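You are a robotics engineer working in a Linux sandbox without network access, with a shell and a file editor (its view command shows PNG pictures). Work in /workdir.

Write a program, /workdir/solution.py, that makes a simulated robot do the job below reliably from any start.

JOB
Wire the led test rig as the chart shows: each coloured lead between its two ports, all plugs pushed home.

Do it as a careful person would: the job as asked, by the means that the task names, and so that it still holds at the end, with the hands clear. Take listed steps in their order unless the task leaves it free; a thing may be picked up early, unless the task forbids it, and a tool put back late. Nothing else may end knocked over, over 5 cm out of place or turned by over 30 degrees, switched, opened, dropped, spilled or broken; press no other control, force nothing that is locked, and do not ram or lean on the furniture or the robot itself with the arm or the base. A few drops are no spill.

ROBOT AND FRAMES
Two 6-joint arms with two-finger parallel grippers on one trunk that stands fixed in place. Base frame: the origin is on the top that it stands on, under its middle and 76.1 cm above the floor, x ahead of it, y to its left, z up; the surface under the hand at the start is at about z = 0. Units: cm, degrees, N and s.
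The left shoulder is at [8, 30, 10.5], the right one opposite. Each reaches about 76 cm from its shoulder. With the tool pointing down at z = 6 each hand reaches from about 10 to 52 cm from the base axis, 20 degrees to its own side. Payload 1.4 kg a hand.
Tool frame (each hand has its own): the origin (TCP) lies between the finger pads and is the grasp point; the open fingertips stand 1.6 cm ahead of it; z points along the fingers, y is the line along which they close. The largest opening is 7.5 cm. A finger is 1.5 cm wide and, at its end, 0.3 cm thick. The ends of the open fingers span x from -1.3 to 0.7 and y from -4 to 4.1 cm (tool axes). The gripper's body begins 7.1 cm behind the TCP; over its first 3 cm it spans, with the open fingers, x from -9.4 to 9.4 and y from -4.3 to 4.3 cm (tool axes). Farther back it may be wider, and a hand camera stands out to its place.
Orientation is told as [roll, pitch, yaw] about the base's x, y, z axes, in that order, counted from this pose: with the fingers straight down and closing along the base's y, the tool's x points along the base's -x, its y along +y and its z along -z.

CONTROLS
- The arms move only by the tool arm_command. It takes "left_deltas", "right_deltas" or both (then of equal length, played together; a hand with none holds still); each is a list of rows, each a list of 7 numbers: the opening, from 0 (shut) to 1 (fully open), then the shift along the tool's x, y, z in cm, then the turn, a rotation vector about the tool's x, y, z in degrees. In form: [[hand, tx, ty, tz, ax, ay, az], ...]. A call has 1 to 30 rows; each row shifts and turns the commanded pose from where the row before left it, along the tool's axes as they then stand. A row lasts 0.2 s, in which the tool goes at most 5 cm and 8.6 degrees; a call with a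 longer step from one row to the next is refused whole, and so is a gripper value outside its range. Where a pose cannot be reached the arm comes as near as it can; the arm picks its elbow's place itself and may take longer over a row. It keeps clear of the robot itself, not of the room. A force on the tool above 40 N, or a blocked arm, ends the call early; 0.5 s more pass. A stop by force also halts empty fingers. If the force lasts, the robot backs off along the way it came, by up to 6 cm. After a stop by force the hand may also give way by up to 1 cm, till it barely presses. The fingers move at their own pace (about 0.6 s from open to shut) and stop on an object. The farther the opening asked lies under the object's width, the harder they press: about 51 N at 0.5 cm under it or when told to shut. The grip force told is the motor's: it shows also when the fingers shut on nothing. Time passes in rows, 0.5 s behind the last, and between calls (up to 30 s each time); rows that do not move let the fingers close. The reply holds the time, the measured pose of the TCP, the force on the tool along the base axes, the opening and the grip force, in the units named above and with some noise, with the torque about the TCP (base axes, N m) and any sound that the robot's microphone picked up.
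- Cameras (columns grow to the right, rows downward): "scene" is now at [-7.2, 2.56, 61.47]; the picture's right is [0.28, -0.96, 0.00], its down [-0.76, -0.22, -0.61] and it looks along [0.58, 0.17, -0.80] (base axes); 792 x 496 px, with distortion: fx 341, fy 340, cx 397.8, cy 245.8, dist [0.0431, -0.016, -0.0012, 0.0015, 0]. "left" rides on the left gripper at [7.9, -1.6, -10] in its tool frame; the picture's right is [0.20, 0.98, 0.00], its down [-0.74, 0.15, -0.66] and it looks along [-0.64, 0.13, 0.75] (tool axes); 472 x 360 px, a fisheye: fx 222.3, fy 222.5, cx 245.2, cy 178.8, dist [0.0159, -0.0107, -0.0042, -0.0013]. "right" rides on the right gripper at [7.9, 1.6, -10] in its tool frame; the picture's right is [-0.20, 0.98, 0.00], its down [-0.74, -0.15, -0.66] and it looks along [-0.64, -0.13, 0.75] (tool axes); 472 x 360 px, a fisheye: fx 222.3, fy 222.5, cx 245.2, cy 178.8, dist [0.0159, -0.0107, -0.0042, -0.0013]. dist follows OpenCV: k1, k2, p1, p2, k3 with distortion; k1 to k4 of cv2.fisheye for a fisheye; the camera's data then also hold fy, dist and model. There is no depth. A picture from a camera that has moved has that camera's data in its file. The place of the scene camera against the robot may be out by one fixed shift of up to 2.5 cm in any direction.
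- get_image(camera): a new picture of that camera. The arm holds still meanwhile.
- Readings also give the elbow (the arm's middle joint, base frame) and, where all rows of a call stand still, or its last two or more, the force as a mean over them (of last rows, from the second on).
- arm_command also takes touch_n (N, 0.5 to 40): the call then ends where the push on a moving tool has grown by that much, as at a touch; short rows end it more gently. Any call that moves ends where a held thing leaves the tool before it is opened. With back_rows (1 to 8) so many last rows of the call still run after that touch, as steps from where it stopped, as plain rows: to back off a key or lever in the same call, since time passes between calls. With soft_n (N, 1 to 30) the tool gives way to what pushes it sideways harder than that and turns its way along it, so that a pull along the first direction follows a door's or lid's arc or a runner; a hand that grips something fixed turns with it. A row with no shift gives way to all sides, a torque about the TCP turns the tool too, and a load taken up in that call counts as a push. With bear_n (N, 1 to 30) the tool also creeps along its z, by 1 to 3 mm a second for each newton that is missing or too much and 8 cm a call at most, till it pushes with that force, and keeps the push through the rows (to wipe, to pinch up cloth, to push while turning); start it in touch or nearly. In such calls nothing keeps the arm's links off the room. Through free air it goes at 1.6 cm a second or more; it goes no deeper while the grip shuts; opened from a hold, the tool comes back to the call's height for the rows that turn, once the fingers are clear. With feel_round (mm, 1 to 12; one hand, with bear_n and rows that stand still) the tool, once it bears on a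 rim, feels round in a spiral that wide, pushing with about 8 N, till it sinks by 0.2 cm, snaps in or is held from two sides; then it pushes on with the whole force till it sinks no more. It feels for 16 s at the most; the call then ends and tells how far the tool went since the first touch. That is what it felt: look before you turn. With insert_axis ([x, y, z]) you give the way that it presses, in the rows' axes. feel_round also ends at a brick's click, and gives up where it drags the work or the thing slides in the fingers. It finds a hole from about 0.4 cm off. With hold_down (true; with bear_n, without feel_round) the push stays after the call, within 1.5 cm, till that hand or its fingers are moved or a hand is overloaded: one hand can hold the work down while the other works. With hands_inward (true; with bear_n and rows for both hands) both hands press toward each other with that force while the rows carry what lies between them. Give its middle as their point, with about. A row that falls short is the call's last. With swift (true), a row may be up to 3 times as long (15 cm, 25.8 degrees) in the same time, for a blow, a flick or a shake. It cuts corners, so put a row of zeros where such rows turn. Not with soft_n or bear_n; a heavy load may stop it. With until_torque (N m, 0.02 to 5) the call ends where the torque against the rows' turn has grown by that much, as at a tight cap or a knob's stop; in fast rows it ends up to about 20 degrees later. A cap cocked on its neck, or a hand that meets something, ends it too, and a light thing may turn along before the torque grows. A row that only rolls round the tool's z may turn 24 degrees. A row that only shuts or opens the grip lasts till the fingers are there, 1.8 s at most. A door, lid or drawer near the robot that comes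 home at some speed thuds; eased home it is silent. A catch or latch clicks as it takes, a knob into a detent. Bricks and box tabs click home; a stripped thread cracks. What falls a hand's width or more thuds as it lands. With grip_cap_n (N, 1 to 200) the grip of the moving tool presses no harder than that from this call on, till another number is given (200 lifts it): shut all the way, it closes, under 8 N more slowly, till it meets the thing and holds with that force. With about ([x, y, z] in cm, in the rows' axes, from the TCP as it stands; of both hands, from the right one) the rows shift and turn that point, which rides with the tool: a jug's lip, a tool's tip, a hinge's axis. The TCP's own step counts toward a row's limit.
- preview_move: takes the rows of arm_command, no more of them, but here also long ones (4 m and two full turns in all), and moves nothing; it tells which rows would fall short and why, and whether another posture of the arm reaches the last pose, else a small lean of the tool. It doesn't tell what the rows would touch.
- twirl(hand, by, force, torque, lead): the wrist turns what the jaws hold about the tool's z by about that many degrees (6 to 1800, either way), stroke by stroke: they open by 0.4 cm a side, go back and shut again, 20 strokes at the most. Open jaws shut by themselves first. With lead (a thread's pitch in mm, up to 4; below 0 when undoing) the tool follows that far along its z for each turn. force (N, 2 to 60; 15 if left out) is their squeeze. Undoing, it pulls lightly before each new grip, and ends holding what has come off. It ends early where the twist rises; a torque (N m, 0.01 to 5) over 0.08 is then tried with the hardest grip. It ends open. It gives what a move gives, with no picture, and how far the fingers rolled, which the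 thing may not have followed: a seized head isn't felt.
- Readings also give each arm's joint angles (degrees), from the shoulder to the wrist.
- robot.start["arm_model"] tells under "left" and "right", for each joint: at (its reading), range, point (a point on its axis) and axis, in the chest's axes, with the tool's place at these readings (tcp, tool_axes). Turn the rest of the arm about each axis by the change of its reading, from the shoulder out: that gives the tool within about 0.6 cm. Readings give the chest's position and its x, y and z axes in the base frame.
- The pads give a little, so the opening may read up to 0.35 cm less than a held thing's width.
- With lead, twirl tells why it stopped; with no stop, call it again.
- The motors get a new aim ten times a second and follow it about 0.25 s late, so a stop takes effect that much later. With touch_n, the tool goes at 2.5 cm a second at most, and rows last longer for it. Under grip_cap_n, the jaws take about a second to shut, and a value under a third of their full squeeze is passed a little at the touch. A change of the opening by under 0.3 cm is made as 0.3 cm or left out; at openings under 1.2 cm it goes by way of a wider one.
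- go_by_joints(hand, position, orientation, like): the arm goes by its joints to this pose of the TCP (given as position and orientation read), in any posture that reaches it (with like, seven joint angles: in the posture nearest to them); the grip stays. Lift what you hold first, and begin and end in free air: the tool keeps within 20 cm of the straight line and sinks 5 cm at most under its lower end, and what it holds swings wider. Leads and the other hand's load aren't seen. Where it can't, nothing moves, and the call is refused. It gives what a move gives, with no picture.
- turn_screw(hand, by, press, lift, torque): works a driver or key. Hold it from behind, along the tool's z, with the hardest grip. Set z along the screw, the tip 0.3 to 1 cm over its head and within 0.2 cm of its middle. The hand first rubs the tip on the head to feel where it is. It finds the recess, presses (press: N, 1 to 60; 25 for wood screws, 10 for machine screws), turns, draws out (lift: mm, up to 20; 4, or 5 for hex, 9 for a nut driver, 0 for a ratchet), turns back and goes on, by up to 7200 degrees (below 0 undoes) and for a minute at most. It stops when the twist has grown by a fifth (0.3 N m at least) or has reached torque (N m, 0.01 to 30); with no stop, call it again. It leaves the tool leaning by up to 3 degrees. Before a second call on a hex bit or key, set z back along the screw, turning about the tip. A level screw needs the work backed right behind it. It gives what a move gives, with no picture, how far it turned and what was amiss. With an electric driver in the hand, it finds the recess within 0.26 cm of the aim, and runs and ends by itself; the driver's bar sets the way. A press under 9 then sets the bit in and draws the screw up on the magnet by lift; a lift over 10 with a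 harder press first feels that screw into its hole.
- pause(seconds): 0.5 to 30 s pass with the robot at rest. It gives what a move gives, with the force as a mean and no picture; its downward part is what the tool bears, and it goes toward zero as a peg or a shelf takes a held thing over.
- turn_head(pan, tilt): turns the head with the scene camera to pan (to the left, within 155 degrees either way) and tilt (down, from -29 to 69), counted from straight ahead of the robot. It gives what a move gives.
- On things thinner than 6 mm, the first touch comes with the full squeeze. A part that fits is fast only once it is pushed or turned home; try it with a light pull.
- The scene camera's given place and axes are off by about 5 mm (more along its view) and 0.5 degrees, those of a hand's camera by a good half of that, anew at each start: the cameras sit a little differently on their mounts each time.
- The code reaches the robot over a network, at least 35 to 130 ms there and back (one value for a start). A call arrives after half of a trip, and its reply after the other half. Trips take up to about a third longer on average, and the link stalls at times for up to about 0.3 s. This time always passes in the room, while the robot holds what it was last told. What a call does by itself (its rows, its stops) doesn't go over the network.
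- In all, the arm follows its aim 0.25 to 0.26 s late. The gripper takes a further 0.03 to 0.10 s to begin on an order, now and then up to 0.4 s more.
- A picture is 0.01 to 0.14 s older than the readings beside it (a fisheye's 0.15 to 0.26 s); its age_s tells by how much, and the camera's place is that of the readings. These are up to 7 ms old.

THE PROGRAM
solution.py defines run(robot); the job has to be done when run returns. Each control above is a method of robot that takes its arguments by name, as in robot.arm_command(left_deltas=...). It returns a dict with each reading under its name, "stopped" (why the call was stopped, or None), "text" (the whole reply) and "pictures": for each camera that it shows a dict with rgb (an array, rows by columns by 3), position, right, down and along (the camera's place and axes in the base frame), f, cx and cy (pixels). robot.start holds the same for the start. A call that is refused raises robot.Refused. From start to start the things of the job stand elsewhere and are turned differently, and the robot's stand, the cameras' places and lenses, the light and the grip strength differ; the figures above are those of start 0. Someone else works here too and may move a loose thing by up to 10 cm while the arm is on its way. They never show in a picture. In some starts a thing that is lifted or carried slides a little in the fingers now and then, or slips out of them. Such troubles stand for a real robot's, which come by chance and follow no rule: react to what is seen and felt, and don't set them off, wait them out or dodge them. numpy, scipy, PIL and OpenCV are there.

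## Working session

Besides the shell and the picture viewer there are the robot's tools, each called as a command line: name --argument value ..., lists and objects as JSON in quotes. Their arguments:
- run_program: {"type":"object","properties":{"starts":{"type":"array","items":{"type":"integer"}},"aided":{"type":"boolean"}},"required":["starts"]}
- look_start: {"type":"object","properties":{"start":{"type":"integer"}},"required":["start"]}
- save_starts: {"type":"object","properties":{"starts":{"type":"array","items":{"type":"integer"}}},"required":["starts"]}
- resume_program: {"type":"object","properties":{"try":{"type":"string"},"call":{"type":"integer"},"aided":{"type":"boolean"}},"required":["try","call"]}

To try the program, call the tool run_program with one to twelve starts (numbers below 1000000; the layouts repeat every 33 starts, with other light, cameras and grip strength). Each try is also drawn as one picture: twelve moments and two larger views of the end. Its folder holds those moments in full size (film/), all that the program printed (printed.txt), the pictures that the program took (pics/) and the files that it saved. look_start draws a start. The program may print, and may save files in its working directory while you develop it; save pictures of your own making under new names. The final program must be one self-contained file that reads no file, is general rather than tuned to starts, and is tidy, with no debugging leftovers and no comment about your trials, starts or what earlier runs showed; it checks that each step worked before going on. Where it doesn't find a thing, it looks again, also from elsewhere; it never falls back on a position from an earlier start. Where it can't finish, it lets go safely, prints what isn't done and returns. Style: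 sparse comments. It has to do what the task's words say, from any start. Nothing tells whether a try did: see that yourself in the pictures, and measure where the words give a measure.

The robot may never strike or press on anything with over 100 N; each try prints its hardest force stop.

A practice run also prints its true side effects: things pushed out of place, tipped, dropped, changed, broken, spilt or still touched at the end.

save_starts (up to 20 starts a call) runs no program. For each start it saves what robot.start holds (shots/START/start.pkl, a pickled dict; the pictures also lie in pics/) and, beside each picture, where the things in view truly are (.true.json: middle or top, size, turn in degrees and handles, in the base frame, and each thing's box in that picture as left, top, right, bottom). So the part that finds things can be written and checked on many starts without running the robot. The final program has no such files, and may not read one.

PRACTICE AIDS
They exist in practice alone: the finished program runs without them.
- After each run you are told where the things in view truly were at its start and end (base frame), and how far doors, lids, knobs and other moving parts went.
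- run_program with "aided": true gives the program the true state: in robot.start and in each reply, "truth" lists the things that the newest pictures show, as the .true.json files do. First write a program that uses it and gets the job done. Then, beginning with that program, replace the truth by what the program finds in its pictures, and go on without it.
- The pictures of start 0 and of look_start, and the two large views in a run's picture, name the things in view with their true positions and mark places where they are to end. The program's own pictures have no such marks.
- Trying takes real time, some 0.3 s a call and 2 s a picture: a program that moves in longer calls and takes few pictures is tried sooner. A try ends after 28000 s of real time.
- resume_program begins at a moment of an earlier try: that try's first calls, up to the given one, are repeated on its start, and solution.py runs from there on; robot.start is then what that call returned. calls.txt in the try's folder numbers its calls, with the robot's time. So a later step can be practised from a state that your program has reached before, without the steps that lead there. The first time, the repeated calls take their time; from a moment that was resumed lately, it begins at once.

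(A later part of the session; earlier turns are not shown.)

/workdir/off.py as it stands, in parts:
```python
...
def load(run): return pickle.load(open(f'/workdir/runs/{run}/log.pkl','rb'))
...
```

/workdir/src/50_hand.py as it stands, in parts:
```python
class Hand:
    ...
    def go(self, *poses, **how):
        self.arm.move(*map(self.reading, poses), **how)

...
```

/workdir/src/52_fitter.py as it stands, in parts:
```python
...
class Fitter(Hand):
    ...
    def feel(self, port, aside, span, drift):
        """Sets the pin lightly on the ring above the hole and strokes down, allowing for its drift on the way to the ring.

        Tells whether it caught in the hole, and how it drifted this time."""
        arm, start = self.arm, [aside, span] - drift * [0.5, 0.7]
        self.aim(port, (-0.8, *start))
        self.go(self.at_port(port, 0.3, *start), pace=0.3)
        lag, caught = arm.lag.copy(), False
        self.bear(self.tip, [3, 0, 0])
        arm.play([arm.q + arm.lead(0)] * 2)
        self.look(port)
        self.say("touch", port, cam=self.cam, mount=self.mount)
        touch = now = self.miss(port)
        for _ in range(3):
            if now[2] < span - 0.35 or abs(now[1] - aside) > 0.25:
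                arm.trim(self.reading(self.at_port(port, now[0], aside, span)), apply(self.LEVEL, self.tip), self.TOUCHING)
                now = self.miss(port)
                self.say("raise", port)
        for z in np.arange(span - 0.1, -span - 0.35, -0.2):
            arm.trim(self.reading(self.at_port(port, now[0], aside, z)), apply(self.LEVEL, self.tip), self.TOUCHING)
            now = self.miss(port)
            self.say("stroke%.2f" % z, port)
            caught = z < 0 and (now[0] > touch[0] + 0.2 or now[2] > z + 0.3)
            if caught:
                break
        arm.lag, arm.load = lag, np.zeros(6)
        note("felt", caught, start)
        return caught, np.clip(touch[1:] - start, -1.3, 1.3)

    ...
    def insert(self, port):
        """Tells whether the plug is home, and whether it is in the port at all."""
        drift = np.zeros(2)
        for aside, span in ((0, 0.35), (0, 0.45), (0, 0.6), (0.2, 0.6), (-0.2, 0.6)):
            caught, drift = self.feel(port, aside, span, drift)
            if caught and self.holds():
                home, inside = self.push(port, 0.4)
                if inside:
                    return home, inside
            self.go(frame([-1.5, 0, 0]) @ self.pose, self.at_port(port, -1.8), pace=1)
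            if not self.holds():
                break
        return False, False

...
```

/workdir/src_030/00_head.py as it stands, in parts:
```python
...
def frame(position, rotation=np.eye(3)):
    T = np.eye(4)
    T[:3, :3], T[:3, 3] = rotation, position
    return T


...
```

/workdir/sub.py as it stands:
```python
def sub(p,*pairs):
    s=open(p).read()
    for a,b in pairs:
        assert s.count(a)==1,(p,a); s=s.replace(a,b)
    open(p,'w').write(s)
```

```bash
cd /workdir && cat sub.py && python3 - <<'E'
from sub import sub
sub('src/52_fitter.py',
("""        Tells whether it caught in the hole, and how it drifted this time.\"\"\"
        arm, start = self.arm, [aside, span] - drift * [0.5, 0.7]""",
"""        Tells whether it caught in the hole, and how far from where it was meant to it touched.\"\"\"
        arm, start = self.arm, [aside, span] - drift * [0.5, 0.7]"""),
("""        return caught, np.clip(touch[1:] - start, -1.3, 1.3)""","""        return caught, np.clip(touch - [0, *start], -1.3, 1.3)"""),
("""        \"\"\"Tells whether the plug is home, and whether it is in the port at all.\"\"\"
        drift = np.zeros(2)""","""        \"\"\"Tells whether the plug is home, and whether it is in the port at all.

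        A touch that comes early or late shows that the plug has slid along the fingers.\"\"\"
        drift = np.zeros(3)"""),
("""            caught, drift = self.feel(port, aside, span, drift)""","""            caught, drift = self.feel(port, aside, span, drift[1:])"""),
("""                    return home, inside
            self.go(frame([-1.5""","""                    return home, inside
            self.held = frame([-drift[0], 0, 0]) @ self.held
            self.go(frame([-1.5"""))
E
./build.sh steps.py e11.py; python3 - <<'E'
import json,glob
for s in range(33):
    t=json.load(open(glob.glob(f'/workdir/shots/{s}/pics/*scene*.true.json')[0]))
    t=t if isinstance(t,list) else t.get('things',t)
    print(s,[ (x['name'],x.get('centre')) for x in t if 'plug' not in x['name']][:2],end=' | ')
E
```

```text
def sub(p,*pairs):
    s=open(p).read()
    for a,b in pairs:
        assert s.count(a)==1,(p,a); s=s.replace(a,b)
    open(p,'w').write(s)
unused: ['true_near']
0 [('black test lead', [26.9, 41.1, 0.3]), ('red test lead', [22.6, 32.8, 0.3])] | 1 [('black test lead', [21.4, 34.1, 0.3]), ('red test lead', [22.9, 13.1, 0.3])] | 2 [('black test lead', [16.4, 42.4, 0.3]), ('red test lead', [25.6, 34.1, 0.3])] | 3 [('black test lead', [26.3, 31.5, 0.3]), ('red test lead', [25.8, 20.6, 0.4])] | 4 [('black test lead', [22.9, 20.5, 0.3]), ('red test lead', [22.7, 11.4, 0.3])] | 5 [('black test lead', [20.4, 26.5, 0.3]), ('red test lead', [25.3, 19.4, 0.3])] | 6 [('black test lead', [30.1, 47.2, 0.3]), ('red test lead', [22.5, 27.8, 0.3])] | 7 [('black test lead', [29.6, 23.1, 0.3]), ('red test lead', [24.4, 6.8, 0.3])] | 8 [('black test lead', [24.2, 39.9, 0.3]), ('red test lead', [22.8, 28.2, 0.3])] | 9 [('black test lead', [21.7, 34.7, 0.3]), ('red test lead', [20.5, 27.1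, 0.3])] | 10 [('black test lead', [27.3, 29.8, 0.3]), ('red test lead', [23.4, 22.7, 0.3])] | 11 [('black test lead', [20.7, 30.1, 0.3]), ('red test lead', [21.7, 17.6, 0.3])] | 12 [('black test lead', [30.0, 39.3, 0.3]), ('red test lead', [24.6, 29.6, 0.3])] | 13 [('black test lead', [26.4, 34.1, 0.3]), ('red test lead', [23.4, 21.5, 0.3])] | 14 [('black test lead', [19.0, 22.9, 0.4]), ('red test lead', [20.5, 17.1, 0.3])] | 15 [('black test lead', [28.2, 38.6, 0.3]), ('red test lead', [24.5, 28.9, 0.3])] | 16 [('black test lead', [20.1, 17.9, 0.3]), ('red test lead', [28.6, 21.1, 0.4])] | 17 [('black test lead', [24.3, 36.7, 0.3]), ('red test lead', [25.7, 25.3, 0.3])] | 18 [('black test lead', [26.9, 30.0, 0.6]), ('red test lead', [28.0, 29.7, 0.3])] | 19 [('black test lead', [25.4, 29.0, 0.3]), ('red test lead', [19.9, 13.4, 0.3])] | 20 [('black test lead', [23.9, 30.8, 0.4]), ('red test lead', [29.4, 26.8, 0.3])] | 21 [('black test lead', [29.2, 21.7, 0.3]), ('red test lead', [27.0, 13.1, 0.3])] | 22 [('black test lead', [21.7, 42.8, 0.3]), ('red test lead', [19.4, 29.3, 0.3])] | 23 [('black test lead', [23.8, 46.2, 0.3]), ('red test lead', [21.4, 27.3, 0.3])] | 24 [('black test lead', [25.0, 27.8, 0.3]), ('red test lead', [21.1, 19.1, 0.3])] | 25 [('black test lead', [22.1, 26.7, 0.3]), ('red test lead', [24.6, 13.9, 0.3])] | 26 [('black test lead', [26.9, 35.2, 0.3]), ('red test lead', [19.4, 22.2, 0.3])] | 27 [('black test lead', [21.5, 28.1, 0.3]), ('red test lead', [21.0, 17.4, 0.3])] | 28 [('black test lead', [31.0, 38.9, 0.3]), ('red test lead', [21.0, 15.6, 0.3])] | 29 [('black test lead', [31.4, 45.5, 0.3]), ('red test lead', [19.1, 26.8, 0.3])] | 30 [('black test lead', [22.3, 24.7, 0.3]), ('red test lead', [21.7, 15.4, 0.3])] | 31 [('black test lead', [21.7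, 23.2, 0.3]), ('red test lead', [28.7, 16.8, 0.3])] | 32 [('black test lead', [28.2, 36.6, 0.3]), ('red test lead', [19.4, 29.1, 0.4])] | 
```

```bash
cd /workdir && rm -rf src_031 && cp -r src src_031
```

```text
(no output)
```

run_program --starts '[5005,5006,1013,5019,5021,5022,5024,5025,5027,5028,5031,5033]' --aided true

```text
start 5005: the program ran to its end; ended at 1010 s after 746 calls; force stops 0; side effects: none; picture: runs/031_start5005/film.png
truly, at the start (base frame, cm): black test lead middle [21.7, 42.8, 0.3]; black test plug middle [32.2, 44.6, 0.6], turned -93.0 degrees; black test plug middle [32.0, 40.0, 0.6], turned -93.0 degrees; red test lead middle [19.4, 29.3, 0.3]; red test plug middle [29.8, 31.1, 0.6], turned -93.0 degrees; red test plug middle [29.6, 26.5, 0.6], turned -93.0 degrees; orange test lead middle [25.5, 20.4, 0.3]; orange test plug middle [36.0, 22.1, 0.6], turned -93.0 degrees; orange test plug middle [35.7, 17.5, 0.6], turned -93.0 degrees; blue test lead middle [26.0, 6.1, 0.3]; blue test plug middle [35.9, 10.0, 0.6], turned -81.0 degrees; blue test plug middle [36.6, 5.5, 0.6], turned -81.0 degrees; yellow test lead middle [23.8, -1.4, 0.3]; yellow test plug middle [34.3, 0.1, 0.6], turned -94.0 degrees; yellow test plug middle [33.9, -4.4, 0.6], turned -94.0 degrees; green test lead middle [19.7, -13.1, 0.3]
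truly, at the end (base frame, cm): black test lead middle [36.0, 27.8, 3.0]; black test plug middle [43.4, 36.4, 4.0], turned -90.0 degrees; black test plug middle [43.4, 14.6, 4.0], turned -91.0 degrees; red test lead middle [33.8, 34.0, 2.3]; red test plug middle [43.4, 40.6, 4.0], turned -90.0 degrees; red test plug middle [43.4, 29.6, 4.0], turned -90.0 degrees; orange test lead middle [33.3, 22.1, 2.1]; orange test plug middle [43.4, 25.4, 4.0], turned -90.0 degrees; orange test plug middle [43.4, 18.8, 4.0], turned -90.0 degrees; blue test lead middle [35.1, -1.2, 2.5]; blue test plug middle [43.4, -8.6, 4.0], turned -91.0 degrees; blue test plug middle [43.4, 6.2, 4.0], turned -89.0 degrees; yellow test lead middle [33.9, 2.9, 2.0]; yellow test plug middle [43.4, 10.4, 4.0], turned -90.0 degrees; yellow test plug middle [43.4, -4.4, 4.0], turned -90.0 degrees; green test lead middle [34.5, -9.8, 2.3]
0 missing ['All plugs are home.'] cpu 95

start 5006: the program ran to its end; ended at 990 s after 656 calls; force stops 1, the hardest at 40 N; side effects: none; picture: runs/031_start5006/film.png
truly, at the start (base frame, cm): black test lead middle [23.8, 46.2, 0.3]; black test plug middle [34.5, 46.6, 0.6], turned -101.0 degrees; black test plug middle [33.6, 42.0, 0.6], turned -101.0 degrees; red test lead middle [21.4, 27.3, 0.3]; red test plug middle [30.9, 32.0, 0.6], turned -76.0 degrees; red test plug middle [32.0, 27.5, 0.6], turned -76.0 degrees; orange test lead middle [22.6, 20.6, 0.3]; orange test plug middle [32.8, 23.2, 0.6], turned -88.0 degrees; orange test plug middle [33.0, 18.6, 0.6], turned -88.0 degrees; blue test lead middle [23.1, 12.1, 0.3]; blue test plug middle [33.6, 13.8, 0.6], turned -93.0 degrees; blue test plug middle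 [33.3, 9.2, 0.6], turned -93.0 degrees; yellow test lead middle [16.3, 0.7, 0.3]; yellow test plug middle [26.9, 0.7, 0.6], turned -103.0 degrees; yellow test plug middle [25.9, -3.8, 0.6], turned -103.0 degrees; green test lead middle [15.4, -8.6, 0.3]
truly, at the end (base frame, cm): black test lead middle [32.6, 25.6, 3.7]; black test plug middle [38.3, 36.4, 4.0], turned -89.0 degrees; black test plug middle [38.4, 14.6, 4.0], turned -90.0 degrees; red test lead middle [28.6, 34.7, 2.0]; red test plug middle [38.2, 40.6, 4.0], turned -90.0 degrees; red test plug middle [38.4, 29.6, 4.0], turned -90.0 degrees; orange test lead middle [28.3, 22.1, 2.0]; orange test plug middle [38.4, 25.4, 4.0], turned -90.0 degrees; orange test plug middle [38.4, 18.8, 4.0], turned -90.0 degrees; blue test lead middle [30.1, -1.1, 2.5]; blue test plug middle [38.4, -8.6, 4.0], turned -91.0 degrees; blue test plug middle [38.4, 6.2, 4.0], turned -90.0 degrees; yellow test lead middle [28.9, 3.1, 2.0]; yellow test plug middle [38.4, 10.4, 4.0], turned -90.0 degrees; yellow test plug middle [38.4, -4.4, 4.0], turned -90.0 degrees; green test lead middle [29.4, -9.9, 2.5]
0 missing ['All plugs are home.'] cpu 113

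start 1013: the program ran to its end; ended at 938 s after 691 calls; force stops 1, the hardest at 40 N; side effects: none; picture: runs/031_start1013/film.png
truly, at the start (base frame, cm): black test lead middle [23.8, 46.2, 0.3]; black test plug middle [34.5, 46.6, 0.6], turned -101.0 degrees; black test plug middle [33.6, 42.0, 0.6], turned -101.0 degrees; red test lead middle [21.4, 27.3, 0.3]; red test plug middle [30.9, 32.0, 0.6], turned -76.0 degrees; red test plug middle [32.0, 27.5, 0.6], turned -76.0 degrees; orange test lead middle [22.6, 20.6, 0.3]; orange test plug middle [32.8, 23.2, 0.6], turned -88.0 degrees; orange test plug middle [33.0, 18.6, 0.6], turned -88.0 degrees; blue test lead middle [23.1, 12.1, 0.3]; blue test plug middle [33.6, 13.8, 0.6], turned -93.0 degrees; blue test plug middle [33.3, 9.2, 0.6], turned -93.0 degrees; yellow test lead middle [16.3, 0.7, 0.3]; yellow test plug middle [26.9, 0.7, 0.6], turned -103.0 degrees; yellow test plug middle [25.9, -3.8, 0.6], turned -103.0 degrees; green test lead middle [15.4, -8.6, 0.3]
truly, at the end (base frame, cm): black test lead middle [29.9, 25.3, 2.8]; black test plug middle [38.4, 36.4, 4.0], turned -90.0 degrees; black test plug middle [38.4, 14.6, 4.0], turned -90.0 degrees; red test lead middle [28.6, 34.8, 2.0]; red test plug middle [38.4, 40.6, 4.0], turned -90.0 degrees; red test plug middle [38.4, 29.6, 4.0], turned -90.0 degrees; orange test lead middle [28.3, 22.0, 2.1]; orange test plug middle [38.4, 25.4, 4.0], turned -90.0 degrees; orange test plug middle [38.4, 18.8, 4.0], turned -90.0 degrees; blue test lead middle [30.2, -1.2, 2.6]; blue test plug middle [38.4, -8.6, 4.0], turned -90.0 degrees; blue test plug middle [38.4, 6.2, 4.0], turned -90.0 degrees;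 yellow test lead middle [29.0, 3.2, 1.8]; yellow test plug middle [38.4, 10.4, 4.0], turned -90.0 degrees; yellow test plug middle [38.4, -4.4, 4.0], turned -90.0 degrees; green test lead middle [29.4, -9.9, 2.5]
0 missing ['All plugs are home.'] cpu 104

start 5019: the program ran to its end; ended at 1278 s after 861 calls; force stops 0; side effects: none; picture: runs/031_start5019/film.png
truly, at the start (base frame, cm): black test lead middle [26.3, 31.5, 0.3]; black test plug middle [35.9, 36.0, 0.6], turned -77.0 degrees; black test plug middle [36.9, 31.5, 0.6], turned -77.0 degrees; red test lead middle [25.8, 20.6, 0.4]; red test plug middle [34.9, 24.8, 0.6], turned -78.0 degrees; red test plug middle [36.3, 22.7, 0.7], turned -71.0 degrees; orange test lead middle [25.5, 17.5, 0.4]; orange test plug middle [36.9, 15.5, 0.6], turned -109.0 degrees; orange test plug middle [32.8, 11.4, 0.6], turned -108.0 degrees; blue test lead middle [25.0, 3.4, 0.3]; blue test plug middle [35.1, 6.5, 0.6], turned -85.0 degrees; blue test plug middle [35.5, 1.9, 0.6], turned -85.0 degrees; yellow test lead middle [23.9, -8.5, 0.4]; yellow test plug middle [33.5, -3.9, 0.6], turned -77.0 degrees; yellow test plug middle [34.5, -8.4, 0.6], turned -77.0 degrees; green test lead middle [20.6, -12.0, 0.3]
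truly, at the end (base frame, cm): black test lead middle [35.3, 20.7, 2.8]; black test plug middle [43.4, 9.6, 4.0], turned -91.0 degrees; black test plug middle [43.4, 31.4, 4.0], turned -90.0 degrees; red test lead middle [33.8, 28.5, 2.1]; red test plug middle [43.4, 35.6, 4.0], turned -89.0 degrees; red test plug middle [43.4, 24.6, 4.0], turned -90.0 degrees; orange test lead middle [34.0, 18.3, 2.1]; orange test plug middle [43.4, 20.4, 4.0], turned -90.0 degrees; orange test plug middle [43.4, 13.8, 4.0], turned -90.0 degrees; blue test lead middle [36.0, -6.1, 1.8]; blue test plug middle [43.3, -13.6, 4.0], turned -90.0 degrees; blue test plug middle [43.4, 1.2, 4.0], turned -90.0 degrees; yellow test lead middle [34.6, -3.6, 2.0]; yellow test plug middle [43.4, 5.4, 4.0], turned -89.0 degrees; yellow test plug middle [43.3, -9.4, 4.0], turned -90.0 degrees; green test lead middle [35.7, -12.9, 2.4]
0 missing ['All plugs are home.'] cpu 121

start 5021: the program ran to its end; ended at 938 s after 683 calls; force stops 0; side effects: none; picture: runs/031_start5021/film.png
truly, at the start (base frame, cm): black test lead middle [20.4, 26.5, 0.3]; black test plug middle [30.8, 24.3, 0.6], turned -114.0 degrees; black test plug middle [28.9, 20.1, 0.6], turned -116.0 degrees; red test lead middle [25.3, 19.4, 0.3]; red test plug middle [35.9, 19.1, 0.6], turned -105.0 degrees; red test plug middle [34.7, 14.6, 0.6], turned -105.0 degrees; orange test lead middle [24.4, 7.4, 0.3]; orange test plug middle [35.0, 8.1, 0.6], turned -99.0 degrees; orange test plug middle [34.2, 3.5, 0.6], turned -99.0 degrees; blue test lead middle [29.1, -4.8, 0.3]; blue test plug middle [39.7, -5.4, 0.6], turned -106.0 degrees; blue test plug middle [38.5, -9.9, 0.6],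 turned -106.0 degrees; yellow test lead middle [20.8, -13.7, 0.3]; yellow test plug middle [31.2, -12.0, 0.6], turned -93.0 degrees; yellow test plug middle [31.0, -16.6, 0.6], turned -93.0 degrees; green test lead middle [22.8, -29.3, 0.3]
truly, at the end (base frame, cm): black test lead middle [36.8, 10.6, 3.6]; black test plug middle [43.4, -0.4, 4.0], turned -91.0 degrees; black test plug middle [43.4, 21.4, 4.0], turned -90.0 degrees; red test lead middle [33.8, 19.4, 1.9]; red test plug middle [43.4, 25.6, 4.0], turned -90.0 degrees; red test plug middle [43.4, 14.6, 4.0], turned -90.0 degrees; orange test lead middle [33.3, 7.0, 2.1]; orange test plug middle [43.4, 10.4, 4.0], turned -90.0 degrees; orange test plug middle [43.4, 3.8, 4.0], turned -90.0 degrees; blue test lead middle [34.0, -15.2, 2.2]; blue test plug middle [43.4, -8.8, 4.0], turned -90.0 degrees; blue test plug middle [43.4, -23.6, 4.0], turned -90.0 degrees; yellow test lead middle [33.9, -12.9, 2.2]; yellow test plug middle [43.4, -4.6, 4.0], turned -90.0 degrees; yellow test plug middle [43.4, -19.4, 4.0], turned -90.0 degrees; green test lead middle [34.5, -24.9, 2.2]
0 missing ['All plugs are home.'] cpu 99

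start 5022: the program ran to its end; ended at 912 s after 675 calls; force stops 0; side effects: none; picture: runs/031_start5022/film.png
truly, at the start (base frame, cm): black test lead middle [30.1, 47.2, 0.3]; black test plug middle [40.6, 46.2, 0.6], turned -108.0 degrees; black test plug middle [39.2, 41.8, 0.6], turned -108.0 degrees; red test lead middle [22.5, 27.8, 0.3]; red test plug middle [31.5, 33.3, 0.6], turned -71.0 degrees; red test plug middle [33.0, 29.0, 0.6], turned -71.0 degrees; orange test lead middle [25.1, 19.6, 0.3]; orange test plug middle [35.7, 19.5, 0.6], turned -103.0 degrees; orange test plug middle [34.7, 15.0, 0.6], turned -103.0 degrees; blue test lead middle [25.6, 7.2, 0.3]; blue test plug middle [35.4, 11.1, 0.6], turned -81.0 degrees; blue test plug middle [36.2, 6.6, 0.6], turned -81.0 degrees; yellow test lead middle [28.3, -5.6, 0.3]; yellow test plug middle [37.1, 0.3, 0.6], turned -68.0 degrees; yellow test plug middle [38.8, -4.0, 0.6], turned -68.0 degrees; green test lead middle [25.8, -13.0, 0.3]
truly, at the end (base frame, cm): black test lead middle [34.9, 25.4, 2.8]; black test plug middle [43.4, 36.4, 4.0], turned -90.0 degrees; black test plug middle [43.4, 14.6, 4.0], turned -90.0 degrees; red test lead middle [33.6, 34.8, 1.9]; red test plug middle [43.4, 40.6, 4.0], turned -90.0 degrees; red test plug middle [43.4, 29.6, 4.0], turned -90.0 degrees; orange test lead middle [33.3, 22.2, 2.1]; orange test plug middle [43.4, 25.4, 4.0], turned -90.0 degrees; orange test plug middle [43.4, 18.8, 4.0], turned -90.0 degrees; blue test lead middle [35.1, -1.2, 2.6]; blue test plug middle [43.4, -8.6, 4.0], turned -90.0 degrees; blue test plug middle [43.4, 6.2, 4.0], turned -90.0 degrees; yellow test lead middle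 [33.9, 3.1, 2.0]; yellow test plug middle [43.4, 10.4, 4.0], turned -90.0 degrees; yellow test plug middle [43.4, -4.4, 4.0], turned -91.0 degrees; green test lead middle [34.5, -9.8, 2.1]
0 missing ['All plugs are home.'] cpu 92

start 5024: the program ran to its end; ended at 808 s after 550 calls; force stops 0; side effects: none; picture: runs/031_start5024/film.png
truly, at the start (base frame, cm): black test lead middle [24.2, 39.9, 0.3]; black test plug middle [34.8, 40.8, 0.6], turned -97.0 degrees; black test plug middle [34.2, 36.3, 0.6], turned -97.0 degrees; red test lead middle [22.8, 28.2, 0.3]; red test plug middle [33.2, 26.2, 0.6], turned -114.0 degrees; red test plug middle [31.3, 22.0, 0.6], turned -114.0 degrees; orange test lead middle [26.6, 15.7, 0.3]; orange test plug middle [37.0, 17.6, 0.6], turned -92.0 degrees; orange test plug middle [36.8, 13.0, 0.6], turned -92.0 degrees; blue test lead middle [21.9, 1.0, 0.3]; blue test plug middle [30.3, 7.5, 0.6], turned -65.0 degrees; blue test plug middle [32.3, 3.3, 0.6], turned -65.0 degrees; yellow test lead middle [21.4, -8.0, 0.4]; yellow test plug middle [30.2, -2.2, 0.6], turned -67.0 degrees; yellow test plug middle [31.9, -6.2, 0.6], turned -71.0 degrees; green test lead middle [21.0, -13.3, 0.3]
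truly, at the end (base frame, cm): black test lead middle [35.6, 20.4, 3.2]; black test plug middle [43.4, 9.6, 4.0], turned -91.0 degrees; black test plug middle [43.4, 31.4, 4.0], turned -90.0 degrees; red test lead middle [33.5, 30.1, 2.1]; red test plug middle [43.4, 35.6, 4.0], turned -90.0 degrees; red test plug middle [43.4, 24.6, 4.0], turned -90.0 degrees; orange test lead middle [33.3, 16.8, 2.1]; orange test plug middle [43.4, 20.4, 4.0], turned -90.0 degrees; orange test plug middle [43.4, 13.8, 4.0], turned -90.0 degrees; blue test lead middle [35.3, -6.3, 2.9]; blue test plug middle [43.4, -13.6, 4.0], turned -90.0 degrees; blue test plug middle [43.4, 1.2, 4.0], turned -90.0 degrees; yellow test lead middle [33.9, -2.0, 2.0]; yellow test plug middle [43.4, 5.4, 4.0], turned -90.0 degrees; yellow test plug middle [43.4, -9.4, 4.0], turned -90.0 degrees; green test lead middle [34.5, -14.9, 2.2]
0 missing ['All plugs are home.'] cpu 84

start 5025: the program ran to its end; ended at 840 s after 585 calls; force stops 0; side effects: none; picture: runs/031_start5025/film.png
truly, at the start (base frame, cm): black test lead middle [21.7, 34.7, 0.3]; black test plug middle [32.0, 37.1, 0.6], turned -89.0 degrees; black test plug middle [32.1, 32.5, 0.6], turned -89.0 degrees; red test lead middle [20.5, 27.1, 0.3]; red test plug middle [31.0, 25.5, 0.6], turned -111.0 degrees; red test plug middle [29.4, 21.2, 0.6], turned -111.0 degrees; orange test lead middle [21.7, 14.1, 0.3]; orange test plug middle [32.1, 15.9, 0.6], turned -93.0 degrees; orange test plug middle [31.9, 11.3, 0.6], turned -93.0 degrees; blue test lead middle [25.7, 6.4, 0.3]; blue test plug middle [36.3, 6.5, 0.6], turned -102.0 degrees; blue test plug middle [35.4, 2.0, 0.6], turned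 -102.0 degrees; yellow test lead middle [26.8, -8.3, 0.3]; yellow test plug middle [37.0, -5.3, 0.6], turned -87.0 degrees; yellow test plug middle [37.2, -10.0, 0.6], turned -87.0 degrees; green test lead middle [19.8, -10.7, 0.4]
truly, at the end (base frame, cm): black test lead middle [36.6, 20.4, 2.8]; black test plug middle [43.4, 9.6, 4.0], turned -91.0 degrees; black test plug middle [43.4, 31.4, 4.0], turned -90.0 degrees; red test lead middle [33.5, 30.1, 2.4]; red test plug middle [43.4, 35.6, 4.0], turned -90.0 degrees; red test plug middle [43.4, 24.6, 4.0], turned -90.0 degrees; orange test lead middle [33.3, 16.7, 2.2]; orange test plug middle [43.4, 20.4, 4.0], turned -90.0 degrees; orange test plug middle [43.4, 13.8, 4.0], turned -90.0 degrees; blue test lead middle [33.9, -5.1, 2.3]; blue test plug middle [43.4, 1.2, 4.0], turned -90.0 degrees; blue test plug middle [43.4, -13.6, 4.0], turned -90.0 degrees; yellow test lead middle [34.0, -2.8, 2.2]; yellow test plug middle [43.4, 5.4, 4.0], turned -89.0 degrees; yellow test plug middle [43.4, -9.4, 4.0], turned -90.0 degrees; green test lead middle [34.4, -14.9, 2.6]
0 missing ['All plugs are home.'] cpu 79

start 5027: the program ran to its end; ended at 901 s after 603 calls; force stops 1, the hardest at 44 N; side effects: none; picture: runs/031_start5027/film.png
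truly, at the start (base frame, cm): black test lead middle [20.7, 30.1, 0.3]; black test plug middle [31.3, 30.7, 0.6], turned -99.0 degrees; black test plug middle [30.6, 26.1, 0.6], turned -99.0 degrees; red test lead middle [21.7, 17.6, 0.3]; red test plug middle [31.8, 21.0, 0.6], turned -84.0 degrees; red test plug middle [32.2, 16.4, 0.6], turned -84.0 degrees; orange test lead middle [24.7, 8.1, 0.4]; orange test plug middle [34.5, 11.7, 0.6], turned -85.0 degrees; orange test plug middle [35.5, 6.9, 0.7], turned -83.0 degrees; blue test lead middle [26.8, 5.1, 0.3]; blue test plug middle [37.0, 1.8, 0.6], turned -122.0 degrees; blue test plug middle [34.5, -2.2, 0.6], turned -117.0 degrees; yellow test lead middle [21.3, -11.6, 0.3]; yellow test plug middle [31.4, -8.5, 0.6], turned -86.0 degrees; yellow test plug middle [31.8, -13.1, 0.6], turned -86.0 degrees; green test lead middle [20.7, -24.3, 0.3]
truly, at the end (base frame, cm): black test lead middle [34.9, 15.6, 2.8]; black test plug middle [43.4, 26.4, 4.0], turned -90.0 degrees; black test plug middle [43.4, 4.6, 4.0], turned -91.0 degrees; red test lead middle [33.9, 24.9, 1.8]; red test plug middle [43.4, 30.6, 4.0], turned -90.0 degrees; red test plug middle [43.4, 19.6, 4.0], turned -90.0 degrees; orange test lead middle [33.3, 12.0, 2.1]; orange test plug middle [43.4, 15.4, 4.0], turned -90.0 degrees; orange test plug middle [43.4, 8.8, 4.0], turned -90.0 degrees; blue test lead middle [33.9, -10.1, 2.2]; blue test plug middle [43.4, -3.8, 4.0], turned -90.0 degrees; blue test plug middle [43.4, -18.6, 4.0], turned -91.0 degrees; yellow test lead middle [34.0, -8.0, 2.2]; yellow test plug middle [43.4, 0.4, 4.0], turned -89.0 degrees; yellow test plug middle [43.4, -14.4, 4.0], turned -90.0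 degrees; green test lead middle [35.4, -19.0, 2.0]
0 missing ['All plugs are home.'] cpu 93

start 5028: the program ran to its end; ended at 951 s after 701 calls; force stops 0; side effects: none; picture: runs/031_start5028/film.png
truly, at the start (base frame, cm): black test lead middle [30.0, 39.3, 0.3]; black test plug middle [40.4, 41.1, 0.6], turned -93.0 degrees; black test plug middle [40.2, 36.5, 0.6], turned -93.0 degrees; red test lead middle [24.6, 29.6, 0.3]; red test plug middle [35.2, 29.5, 0.6], turned -103.0 degrees; red test plug middle [34.1, 25.0, 0.6], turned -103.0 degrees; orange test lead middle [29.4, 16.9, 0.3]; orange test plug middle [40.0, 17.3, 0.6], turned -101.0 degrees; orange test plug middle [39.2, 12.8, 0.6], turned -101.0 degrees; blue test lead middle [23.8, 4.3, 0.3]; blue test plug middle [33.7, 8.2, 0.6], turned -81.0 degrees; blue test plug middle [34.4, 3.6, 0.6], turned -81.0 degrees; yellow test lead middle [24.9, -11.2, 0.3]; yellow test plug middle [33.4, -4.7, 0.6], turned -65.0 degrees; yellow test plug middle [35.2, -9.0, 0.7], turned -65.0 degrees; green test lead middle [26.3, -13.7, 0.4]
truly, at the end (base frame, cm): black test lead middle [34.9, 20.4, 2.8]; black test plug middle [43.4, 31.4, 4.0], turned -90.0 degrees; black test plug middle [43.4, 9.6, 4.0], turned -90.0 degrees; red test lead middle [33.6, 29.6, 1.9]; red test plug middle [43.3, 35.6, 4.0], turned -90.0 degrees; red test plug middle [43.4, 24.6, 4.0], turned -90.0 degrees; orange test lead middle [33.3, 17.0, 2.1]; orange test plug middle [43.4, 20.4, 4.0], turned -90.0 degrees; orange test plug middle [43.4, 13.8, 4.0], turned -90.0 degrees; blue test lead middle [35.2, -6.2, 2.8]; blue test plug middle [43.4, -13.6, 4.0], turned -90.0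 degrees; blue test plug middle [43.4, 1.2, 4.0], turned -90.0 degrees; yellow test lead middle [33.9, -1.9, 2.1]; yellow test plug middle [43.4, 5.4, 4.0], turned -90.0 degrees; yellow test plug middle [43.4, -9.4, 4.0], turned -90.0 degrees; green test lead middle [34.5, -14.9, 2.2]
0 missing ['All plugs are home.'] cpu 89

start 5031: the program ran to its end; ended at 973 s after 742 calls; force stops 0; side effects: none; picture: runs/031_start5031/film.png
truly, at the start (base frame, cm): black test lead middle [28.2, 38.6, 0.3]; black test plug middle [38.7, 40.0, 0.6], turned -95.0 degrees; black test plug middle [38.3, 35.4, 0.6], turned -95.0 degrees; red test lead middle [24.5, 28.9, 0.3]; red test plug middle [34.7, 26.0, 0.6], turned -119.0 degrees; red test plug middle [32.4, 21.9, 0.6], turned -119.0 degrees; orange test lead middle [29.4, 14.8, 0.3]; orange test plug middle [39.9, 16.6, 0.6], turned -93.0 degrees; orange test plug middle [39.6, 12.0, 0.6], turned -93.0 degrees; blue test lead middle [28.5, 1.8, 0.3]; blue test plug middle [38.8, 4.6, 0.6], turned -87.0 degrees; blue test plug middle [39.0, 0.0, 0.6], turned -88.0 degrees; yellow test lead middle [21.4, -7.3, 0.4]; yellow test plug middle [30.0, -1.5, 0.6], turned -72.0 degrees; yellow test plug middle [31.9, -5.3, 0.6], turned -69.0 degrees; green test lead middle [25.5, -9.4, 0.3]
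truly, at the end (base frame, cm): black test lead middle [36.0, 22.8, 3.0]; black test plug middle [43.3, 31.4, 4.0], turned -90.0 degrees; black test plug middle [43.4, 9.6, 4.0], turned -91.0 degrees; red test lead middle [33.7, 28.7, 2.4]; red test plug middle [43.1, 35.6, 4.0], turned -89.0 degrees; red test plug middle [43.4, 24.6, 4.0], turned -90.0 degrees; orange test lead middle [33.3, 17.1, 2.1]; orange test plug middle [43.4, 20.4, 4.0], turned -90.0 degrees; orange test plug middle [43.4, 13.8, 4.0], turned -90.0 degrees; blue test lead middle [36.4, -4.1, 3.7]; blue test plug middle [43.4, 1.2, 4.0], turned -90.0 degrees; blue test plug middle [43.4, -13.6, 4.0], turned -91.0 degrees; yellow test lead middle [33.9, -2.4, 2.2]; yellow test plug middle [43.4, 5.4, 4.0], turned -90.0 degrees; yellow test plug middle [43.4, -9.4, 4.0], turned -91.0 degrees; green test lead middle [34.5, -14.0, 2.6]
0 missing ['All plugs are home.'] cpu 88

start 5033: the program ran to its end; ended at 759 s after 530 calls; force stops 1, the hardest at 40 N; side effects: none; picture: runs/031_start5033/film.png
truly, at the start (base frame, cm): black test lead middle [24.3, 36.7, 0.3]; black test plug middle [34.9, 35.5, 0.6], turned -109.0 degrees; black test plug middle [33.4, 31.2, 0.6], turned -109.0 degrees; red test lead middle [25.7, 25.3, 0.3]; red test plug middle [36.0, 27.6, 0.6], turned -90.0 degrees; red test plug middle [36.0, 23.0, 0.6], turned -90.0 degrees; orange test lead middle [29.0, 13.2, 0.3]; orange test plug middle [39.3, 15.6, 0.6], turned -90.0 degrees; orange test plug middle [39.3, 11.0, 0.6], turned -90.0 degrees; blue test lead middle [24.4, 3.1, 0.3]; blue test plug middle [34.4, 6.7, 0.6], turned -83.0 degrees; blue test plug middle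 [35.0, 2.1, 0.6], turned -83.0 degrees; yellow test lead middle [23.4, -11.0, 0.3]; yellow test plug middle [32.2, -5.0, 0.6], turned -68.0 degrees; yellow test plug middle [33.9, -9.3, 0.6], turned -68.0 degrees; green test lead middle [28.0, -17.2, 0.3]
truly, at the end (base frame, cm): black test lead middle [35.1, 21.2, 2.8]; black test plug middle [43.4, 31.4, 4.0], turned -91.0 degrees; black test plug middle [43.4, 9.6, 4.0], turned -91.0 degrees; red test lead middle [36.1, 25.2, 3.1]; red test plug middle [43.4, 35.5, 4.0], turned -88.0 degrees; red test plug middle [43.4, 24.6, 4.0], turned -90.0 degrees; orange test lead middle [33.4, 17.1, 2.0]; orange test plug middle [43.4, 20.4, 4.0], turned -90.0 degrees; orange test plug middle [43.4, 13.8, 4.0], turned -90.0 degrees; blue test lead middle [35.2, -6.2, 2.4]; blue test plug middle [43.4, -13.6, 4.0], turned -90.0 degrees; blue test plug middle [43.4, 1.2, 4.0], turned -90.0 degrees; yellow test lead middle [33.9, -1.9, 2.0]; yellow test plug middle [43.4, 5.4, 4.0], turned -90.0 degrees; yellow test plug middle [43.4, -9.4, 4.0], turned -90.0 degrees; green test lead middle [34.5, -14.8, 2.2]
0 missing ['All plugs are home.'] cpu 81
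```

```bash
cd /workdir; cat a24.py; python3 a24.py 031; python3 s.py 031 bad
```

```text
from off import *
# every change of depth of a plug that has been home
for d in sorted(sum([glob.glob(f'runs/{r}*') for r in sys.argv[1].split(',')],[])):
    S,L=load(d[5:]); state={}; act=''
    xs=[t['centre'][0] for e in L for t in e['r'].get('truth',[]) if 'plug' in t['name'] and abs(t['centre'][2]-4)<.1]
    home=np.median(xs)
    for e in L:
        for t in e['r'].get('truth',[]):
            x,y,z=t['centre']
            if 'plug' in t['name'] and abs(z-4)<.35 and x>home-1.3:
                k=(t['name'][:3],round(y/2.1+.3)); k=next((o for o in state if o[0]==k[0] and abs(state[o][1]-y)<1),k)
                if k in state and abs(state[k][0]-x)>.05 or k not in state and x>home-.05:
                    if k in state: print(d[5:],e['n'],k[0],y,'%.1f>%.1f'%(state[k][0],x),act,[a[0] for a in e.get('notes',[])],e['r'].get('heard'))
                    state[k]=(x,y)
        for a in e.get('notes',[]):
            if a[0] in('wire','tug','press'): act=f"{e['n']}:{a[0]} {a[1]} {a[-1] if a[0]!='tug' else ''}"
031_start5006 511 red 40.6 38.4>38.3 502:wire black 5 ['light'] None
031_start5006 516 red 40.4 38.3>38.4 502:wire black 5 [] None
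031_start5006 517 red 40.6 38.4>38.3 502:wire black 5 [] None
031_start5006 528 red 40.4 38.3>38.4 520:tug black  [] None
031_start5006 529 red 40.5 38.4>38.3 520:tug black  [] None
031_start5006 548 red 40.6 38.3>38.2 537:tug black  [] None
031_start5006 564 bla 36.4 38.4>38.3 552:tug black  [] None
031_start5006 594 red 40.6 38.2>38.3 587:tug black  [] None
031_start5006 595 red 40.6 38.3>38.2 587:tug black  ['pinch'] None
031_start5019 292 yel -9.6 43.4>43.3 283:wire green 8 [] None
031_start5019 704 yel -9.4 43.3>43.4 693:press yellow 9 ['push12/0', 'lead'] None
031_start5019 762 yel -9.4 43.4>43.3 751:wire green 8 ['light'] None
031_start5019 796 blu -13.5 43.4>43.3 786:wire green 8 [] None
031_start5028 636 red 35.6 43.4>43.3 626:wire black 5 ['light'] None
031_start5031 715 bla 31.4 43.4>43.3 699:wire red 0 ['carry'] None
== 031_start1013 clean 12 of 17 t t938
  321 wire blu (-6,0,19)>7 e-1.5,0 W0.0 g0.28,-2.35
  340 tug blu (-6,1,16)>(-9,-2) s0 k-20 cr0.23 e0,-2 c0.24 W1.14 g0.3,-1.22
  398 wire blu (-6,6,24)>10 e-1.5,0 W0.0 g-0.3,-2.32
  457 wire ora (-7,10,2)>4 W1.14 g0.3,-1.13^^^ S(0.2,-0.6)^ S(0.1,-0.6)^^^ S(0.1,-1.0)^^^ S(0.4,-0.9)^^^ s 16/0!
  654 wire bla (-11,32,73)>1 e0,2 s 16/4!
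== 031_start5005 clean 10 of 17 t t1010
  127 wire yel (-7,-6,27)>6 e0,1 s 16/4!
  306 wire blu (-8,-3,9)>7 s 16/4!
  344 wire blu (-6,4,18)>10 s 16/4!
  494 wire red (-3,24,-5)>0 e-1.5,0^^^ S(-0.3,-0.5)^^^ S(-0.3,-0.7)^^^ S(-0.4,-0.8)^^^ S(-0.2,-0.8) S(-0.4,-0.9)
  622 press bla>1 16/4?
  640 wire red (-6,31,43)>0 e0,2^^^ s 12/0?^^ s 12/0?^ s 30/0?
  728 press red>0 16/4!
== 031_start5006 clean 10 of 22 t t990
  128 wire yel (-8,-5,34)>6 e0,1 s 16/-4!
  318 wire blu (-6,0,18)>7 e0,-2 c0.19 s 16/0!
  357 wire blu (-5,6,16)>10^^ s 16/4!
  502 wire bla (-5,32,22)>5 e0,2 c0.15 W0.07 g1.29,-0.84
  520 tug bla (-3,32,33)>(-8,35) s2 k0 cr0. e0,3
  537 tug bla (-2,32,48)>(-11,34) s5 k0 cr0. e0,2 SNAG
  552 tug bla (-3,33,36)>(-12,33) s6 k0 cr0. e-1.5,-1
  568 tug bla (-2,32,44)>(-14,33) s8 k0 cr0. e0,-1
  587 search black 30.73 1.18
  587 tug bla (-4,34,28)>(-10,33) s3 k0 cr0. e0,1 c0.11
  602 tug bla (-3,32,38)>(-14,32) s8 k0 cr0. e0,-1
  617 wire bla (-4,34,30)>5 e0,1 s 16/4!
== 031_start5019 clean 11 of 39 t t1278
  56 wire yel (-3,-6,-1)>6 e-1.5,0^^^ s 16/4!
  207 wire gre (-5,-16,-38)>8 e0,-1 W0.0 g0.63,-2.22
  226 tug gre (-5,-14,-31)>(-10,-16) s2 k0 cr0.24 e0,-1
  243 wire gre (-6,-14,-31)>8 e0,-1 W0.0 g0.98,-0.95
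  262 tug gre (-5,-13,-19)>(-11,-11) s4 k0 cr0.19 e-3,0
  283 search green -18.3 1.14
  283 wire gre (-5,-12,-5)>8 e0,2 c0.24 c0.19 W0.0 g0.6,-1.08
  303 tug pur (-6,-27,-19)>(-12,-23) s4 k0 cr0.38 e0,1
  354 wire pur (-7,-23,30)>11 c0.20 s 16/0!
  391 tug blu (-12,-2,10)>(-18,-2) s4 k0 cr0.52
  408 tug blu (-13,-2,6)>(-20,-3) s4 k0 cr0.45
  649 search green -18.3 0.97
  649 wire gre (-4,-13,-8)>8 e0,2 c0.24 c0.24 W0.0 g0.79,-1.08
  673 search green -18.3 0.92
  673 tug gre (-4,-13,-12)>(-7,-18) s0 k0 cr0. e-1.5,2 c0.21 W0.0 g0.51,-1.11
  693 press yel>9 16/4?
  716 search green -18.3 0.95
  716 tug gre (-4,-13,-8)>(-12,-17) s6 k0 cr0. e-3,0 c0.17
  735 search green -13.38 0.67
  739 search green -1.38 0.8
  743 search green -25.38 0.8
  747 search green 10.62 0.8
  751 search green -36. 0.8
  751 wire gre (-5,-13,-13)>8 e0,2 c0.18 W0.0 g0.87,-1.09
  771 tug gre (-5,-14,-7)>(-10,-20) s4 k0 cr0. e-5,0
  786 wire gre (-4,-16,-20)>8 e-3,-3 c0.24 W0.0 g1.7,-1.0
  806 tug gre (-4,-15,1)>(-11,-17) s3 k0 cr0. e0,-2
  823 wire gre (-6,-16,17)>8 e-1.5,-1 s 16/-4!
== 031_start5021 clean 14 of 19 t t938
  345 search blue -9.7 1.29
  345 tug blu (-3,1,20)>(-11,-6) s6 k0 cr0.46 e0,-2
  360 tug blu (-3,-0,22)>(-9,-4) s4 k0 cr0.14
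  408 tug bla (-15,27,-27)>(-20,23) s3 k-25 cr0.43 SNAG
  492 wire bla (-9,33,-29)>1^ s 6/0? S(-0.0,-0.5) S(-0.1,-0.8) S(0.1,-0.9) S(-0.3,-0.8)
== 031_start5022 clean 9 of 16 t t912
  19 wire red (-12,20,21)>2^^ s 16/-8!
  137 wire yel (-6,-7,22)>6 s 16/-4!
  324 wire blu (-9,-2,10)>7 s 12/0? s 12/0? s 12/0? s 12/0? s 16/4!
  436 wire blu (-6,5,21)>10 e-1.5,0 s 30/0?
  479 press blu>10 W0.0 g0.1,-0.73
  494 wire blu (-4,-16,-42)>10 s 16/4!
  639 wire bla (-10,32,71)>1 e0,3 s 16/4!
== 031_start5024 clean 12 of 15 t t808
  271 wire gre (-10,-18,44)>8 s 16/4!
  308 tug blu (-13,-1,26)>(-22,-6) s5 k0 cr0.42
  475 wire pur (-11,-29,16)>11 W1.14 g1.44,-0.68 s 16/4!
== 031_start5025 clean 11 of 15 t t840
  127 wire blu (-8,1,51)>7 W1.16 g1.3,-0.72 s 12/0? s 12/0? s 16/4!
  275 wire red (-16,18,-20)>2 SNAG
  400 wire ora (-6,16,16)>3 e0,1 W1.16 g1.04,-0.79 s 16/4!
  550 wire gre (-11,-17,48)>8 s 16/4!
== 031_start5027 clean 8 of 17 t t901
  56 wire blu (-7,2,49)>7 W1.15 g1.15,-0.68 s 16/4!
  132 wire red (-11,18,-51)>2^^^ s 16/4!
  171 wire ora (-10,8,20)>4 s 16/4!
  350 tug bla (-13,22,-54)>(-11,23) s4 k-25 cr0.6
  365 wire bla (-9,20,-57)>5 e-5,1 W0.11 g0.17,-2.02
  383 wire bla (-7,19,-33)>5 e-1.5,1^^^ s 16/-4!
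  426 press red>2 W1.18 g0.97,-0.68 16/4?
  517 wire pur (-9,-32,-9)>13 e0,-1^^^ s 16/4!
  558 wire pur (-5,-26,7)>11 e-3,-2^ s 16/-8!
== 031_start5028 clean 11 of 16 t t951
  191 wire yel (-8,-14,-36)>9 cr0.37 e0,-1 s 16/0!
  309 wire pur (-16,-27,25)>11^^^ S(-0.0,-1.0)^^^ S(-0.1,-1.7)^^^ S(0.2,-1.0)^^^ S(0.2,-1.9)^^^ S(-0.2,-1.6) SNAG
  513 tug blu (-11,0,17)>(-20,-1) s5 k0 cr0.4
  528 wire blu (-15,-0,7)>7^^^ S(-0.0,-0.6)^^^ s 12/0!
  664 wire bla (-10,32,70)>1 e0,3 s 16/4!
== 031_start5031 clean 10 of 20 t t973
  19 wire ora (-5,9,-2)>4 s 16/4!
  305 wire yel (-13,-7,28)>6 cr0.32 s 12/0? s 12/0? s 16/0!
  375 search yellow -13.15 0.8
  379 search yellow -1.15 0.8
  383 search yellow -25.15 0.8
  460 wire bla (-8,30,56)>1 e0,-1 s 16/8!
  498 tug red (-13,19,-28)>(-16,21) s3 k0 cr0.48
  515 wire red (-13,21,-12)>2 cr0.35 SNAG
  572 wire red (-4,25,-2)>0 e-1.5,-1^^^ S(-0.4,-0.3)^ S(-0.3,-0.6)^^^ S(-0.3,-0.9)^^^ S(-0.1,-0.8) S(-0.3,-0.8)
  699 wire red (-6,30,43)>0 e0,2^ s 16/-4!
== 031_start5033 clean 12 of 14 t t758
  455 wire bla (-12,28,-20)>5 e-1.5,0 s 16/4!
  493 wire bla (-7,34,73)>1 s 16/4!
```

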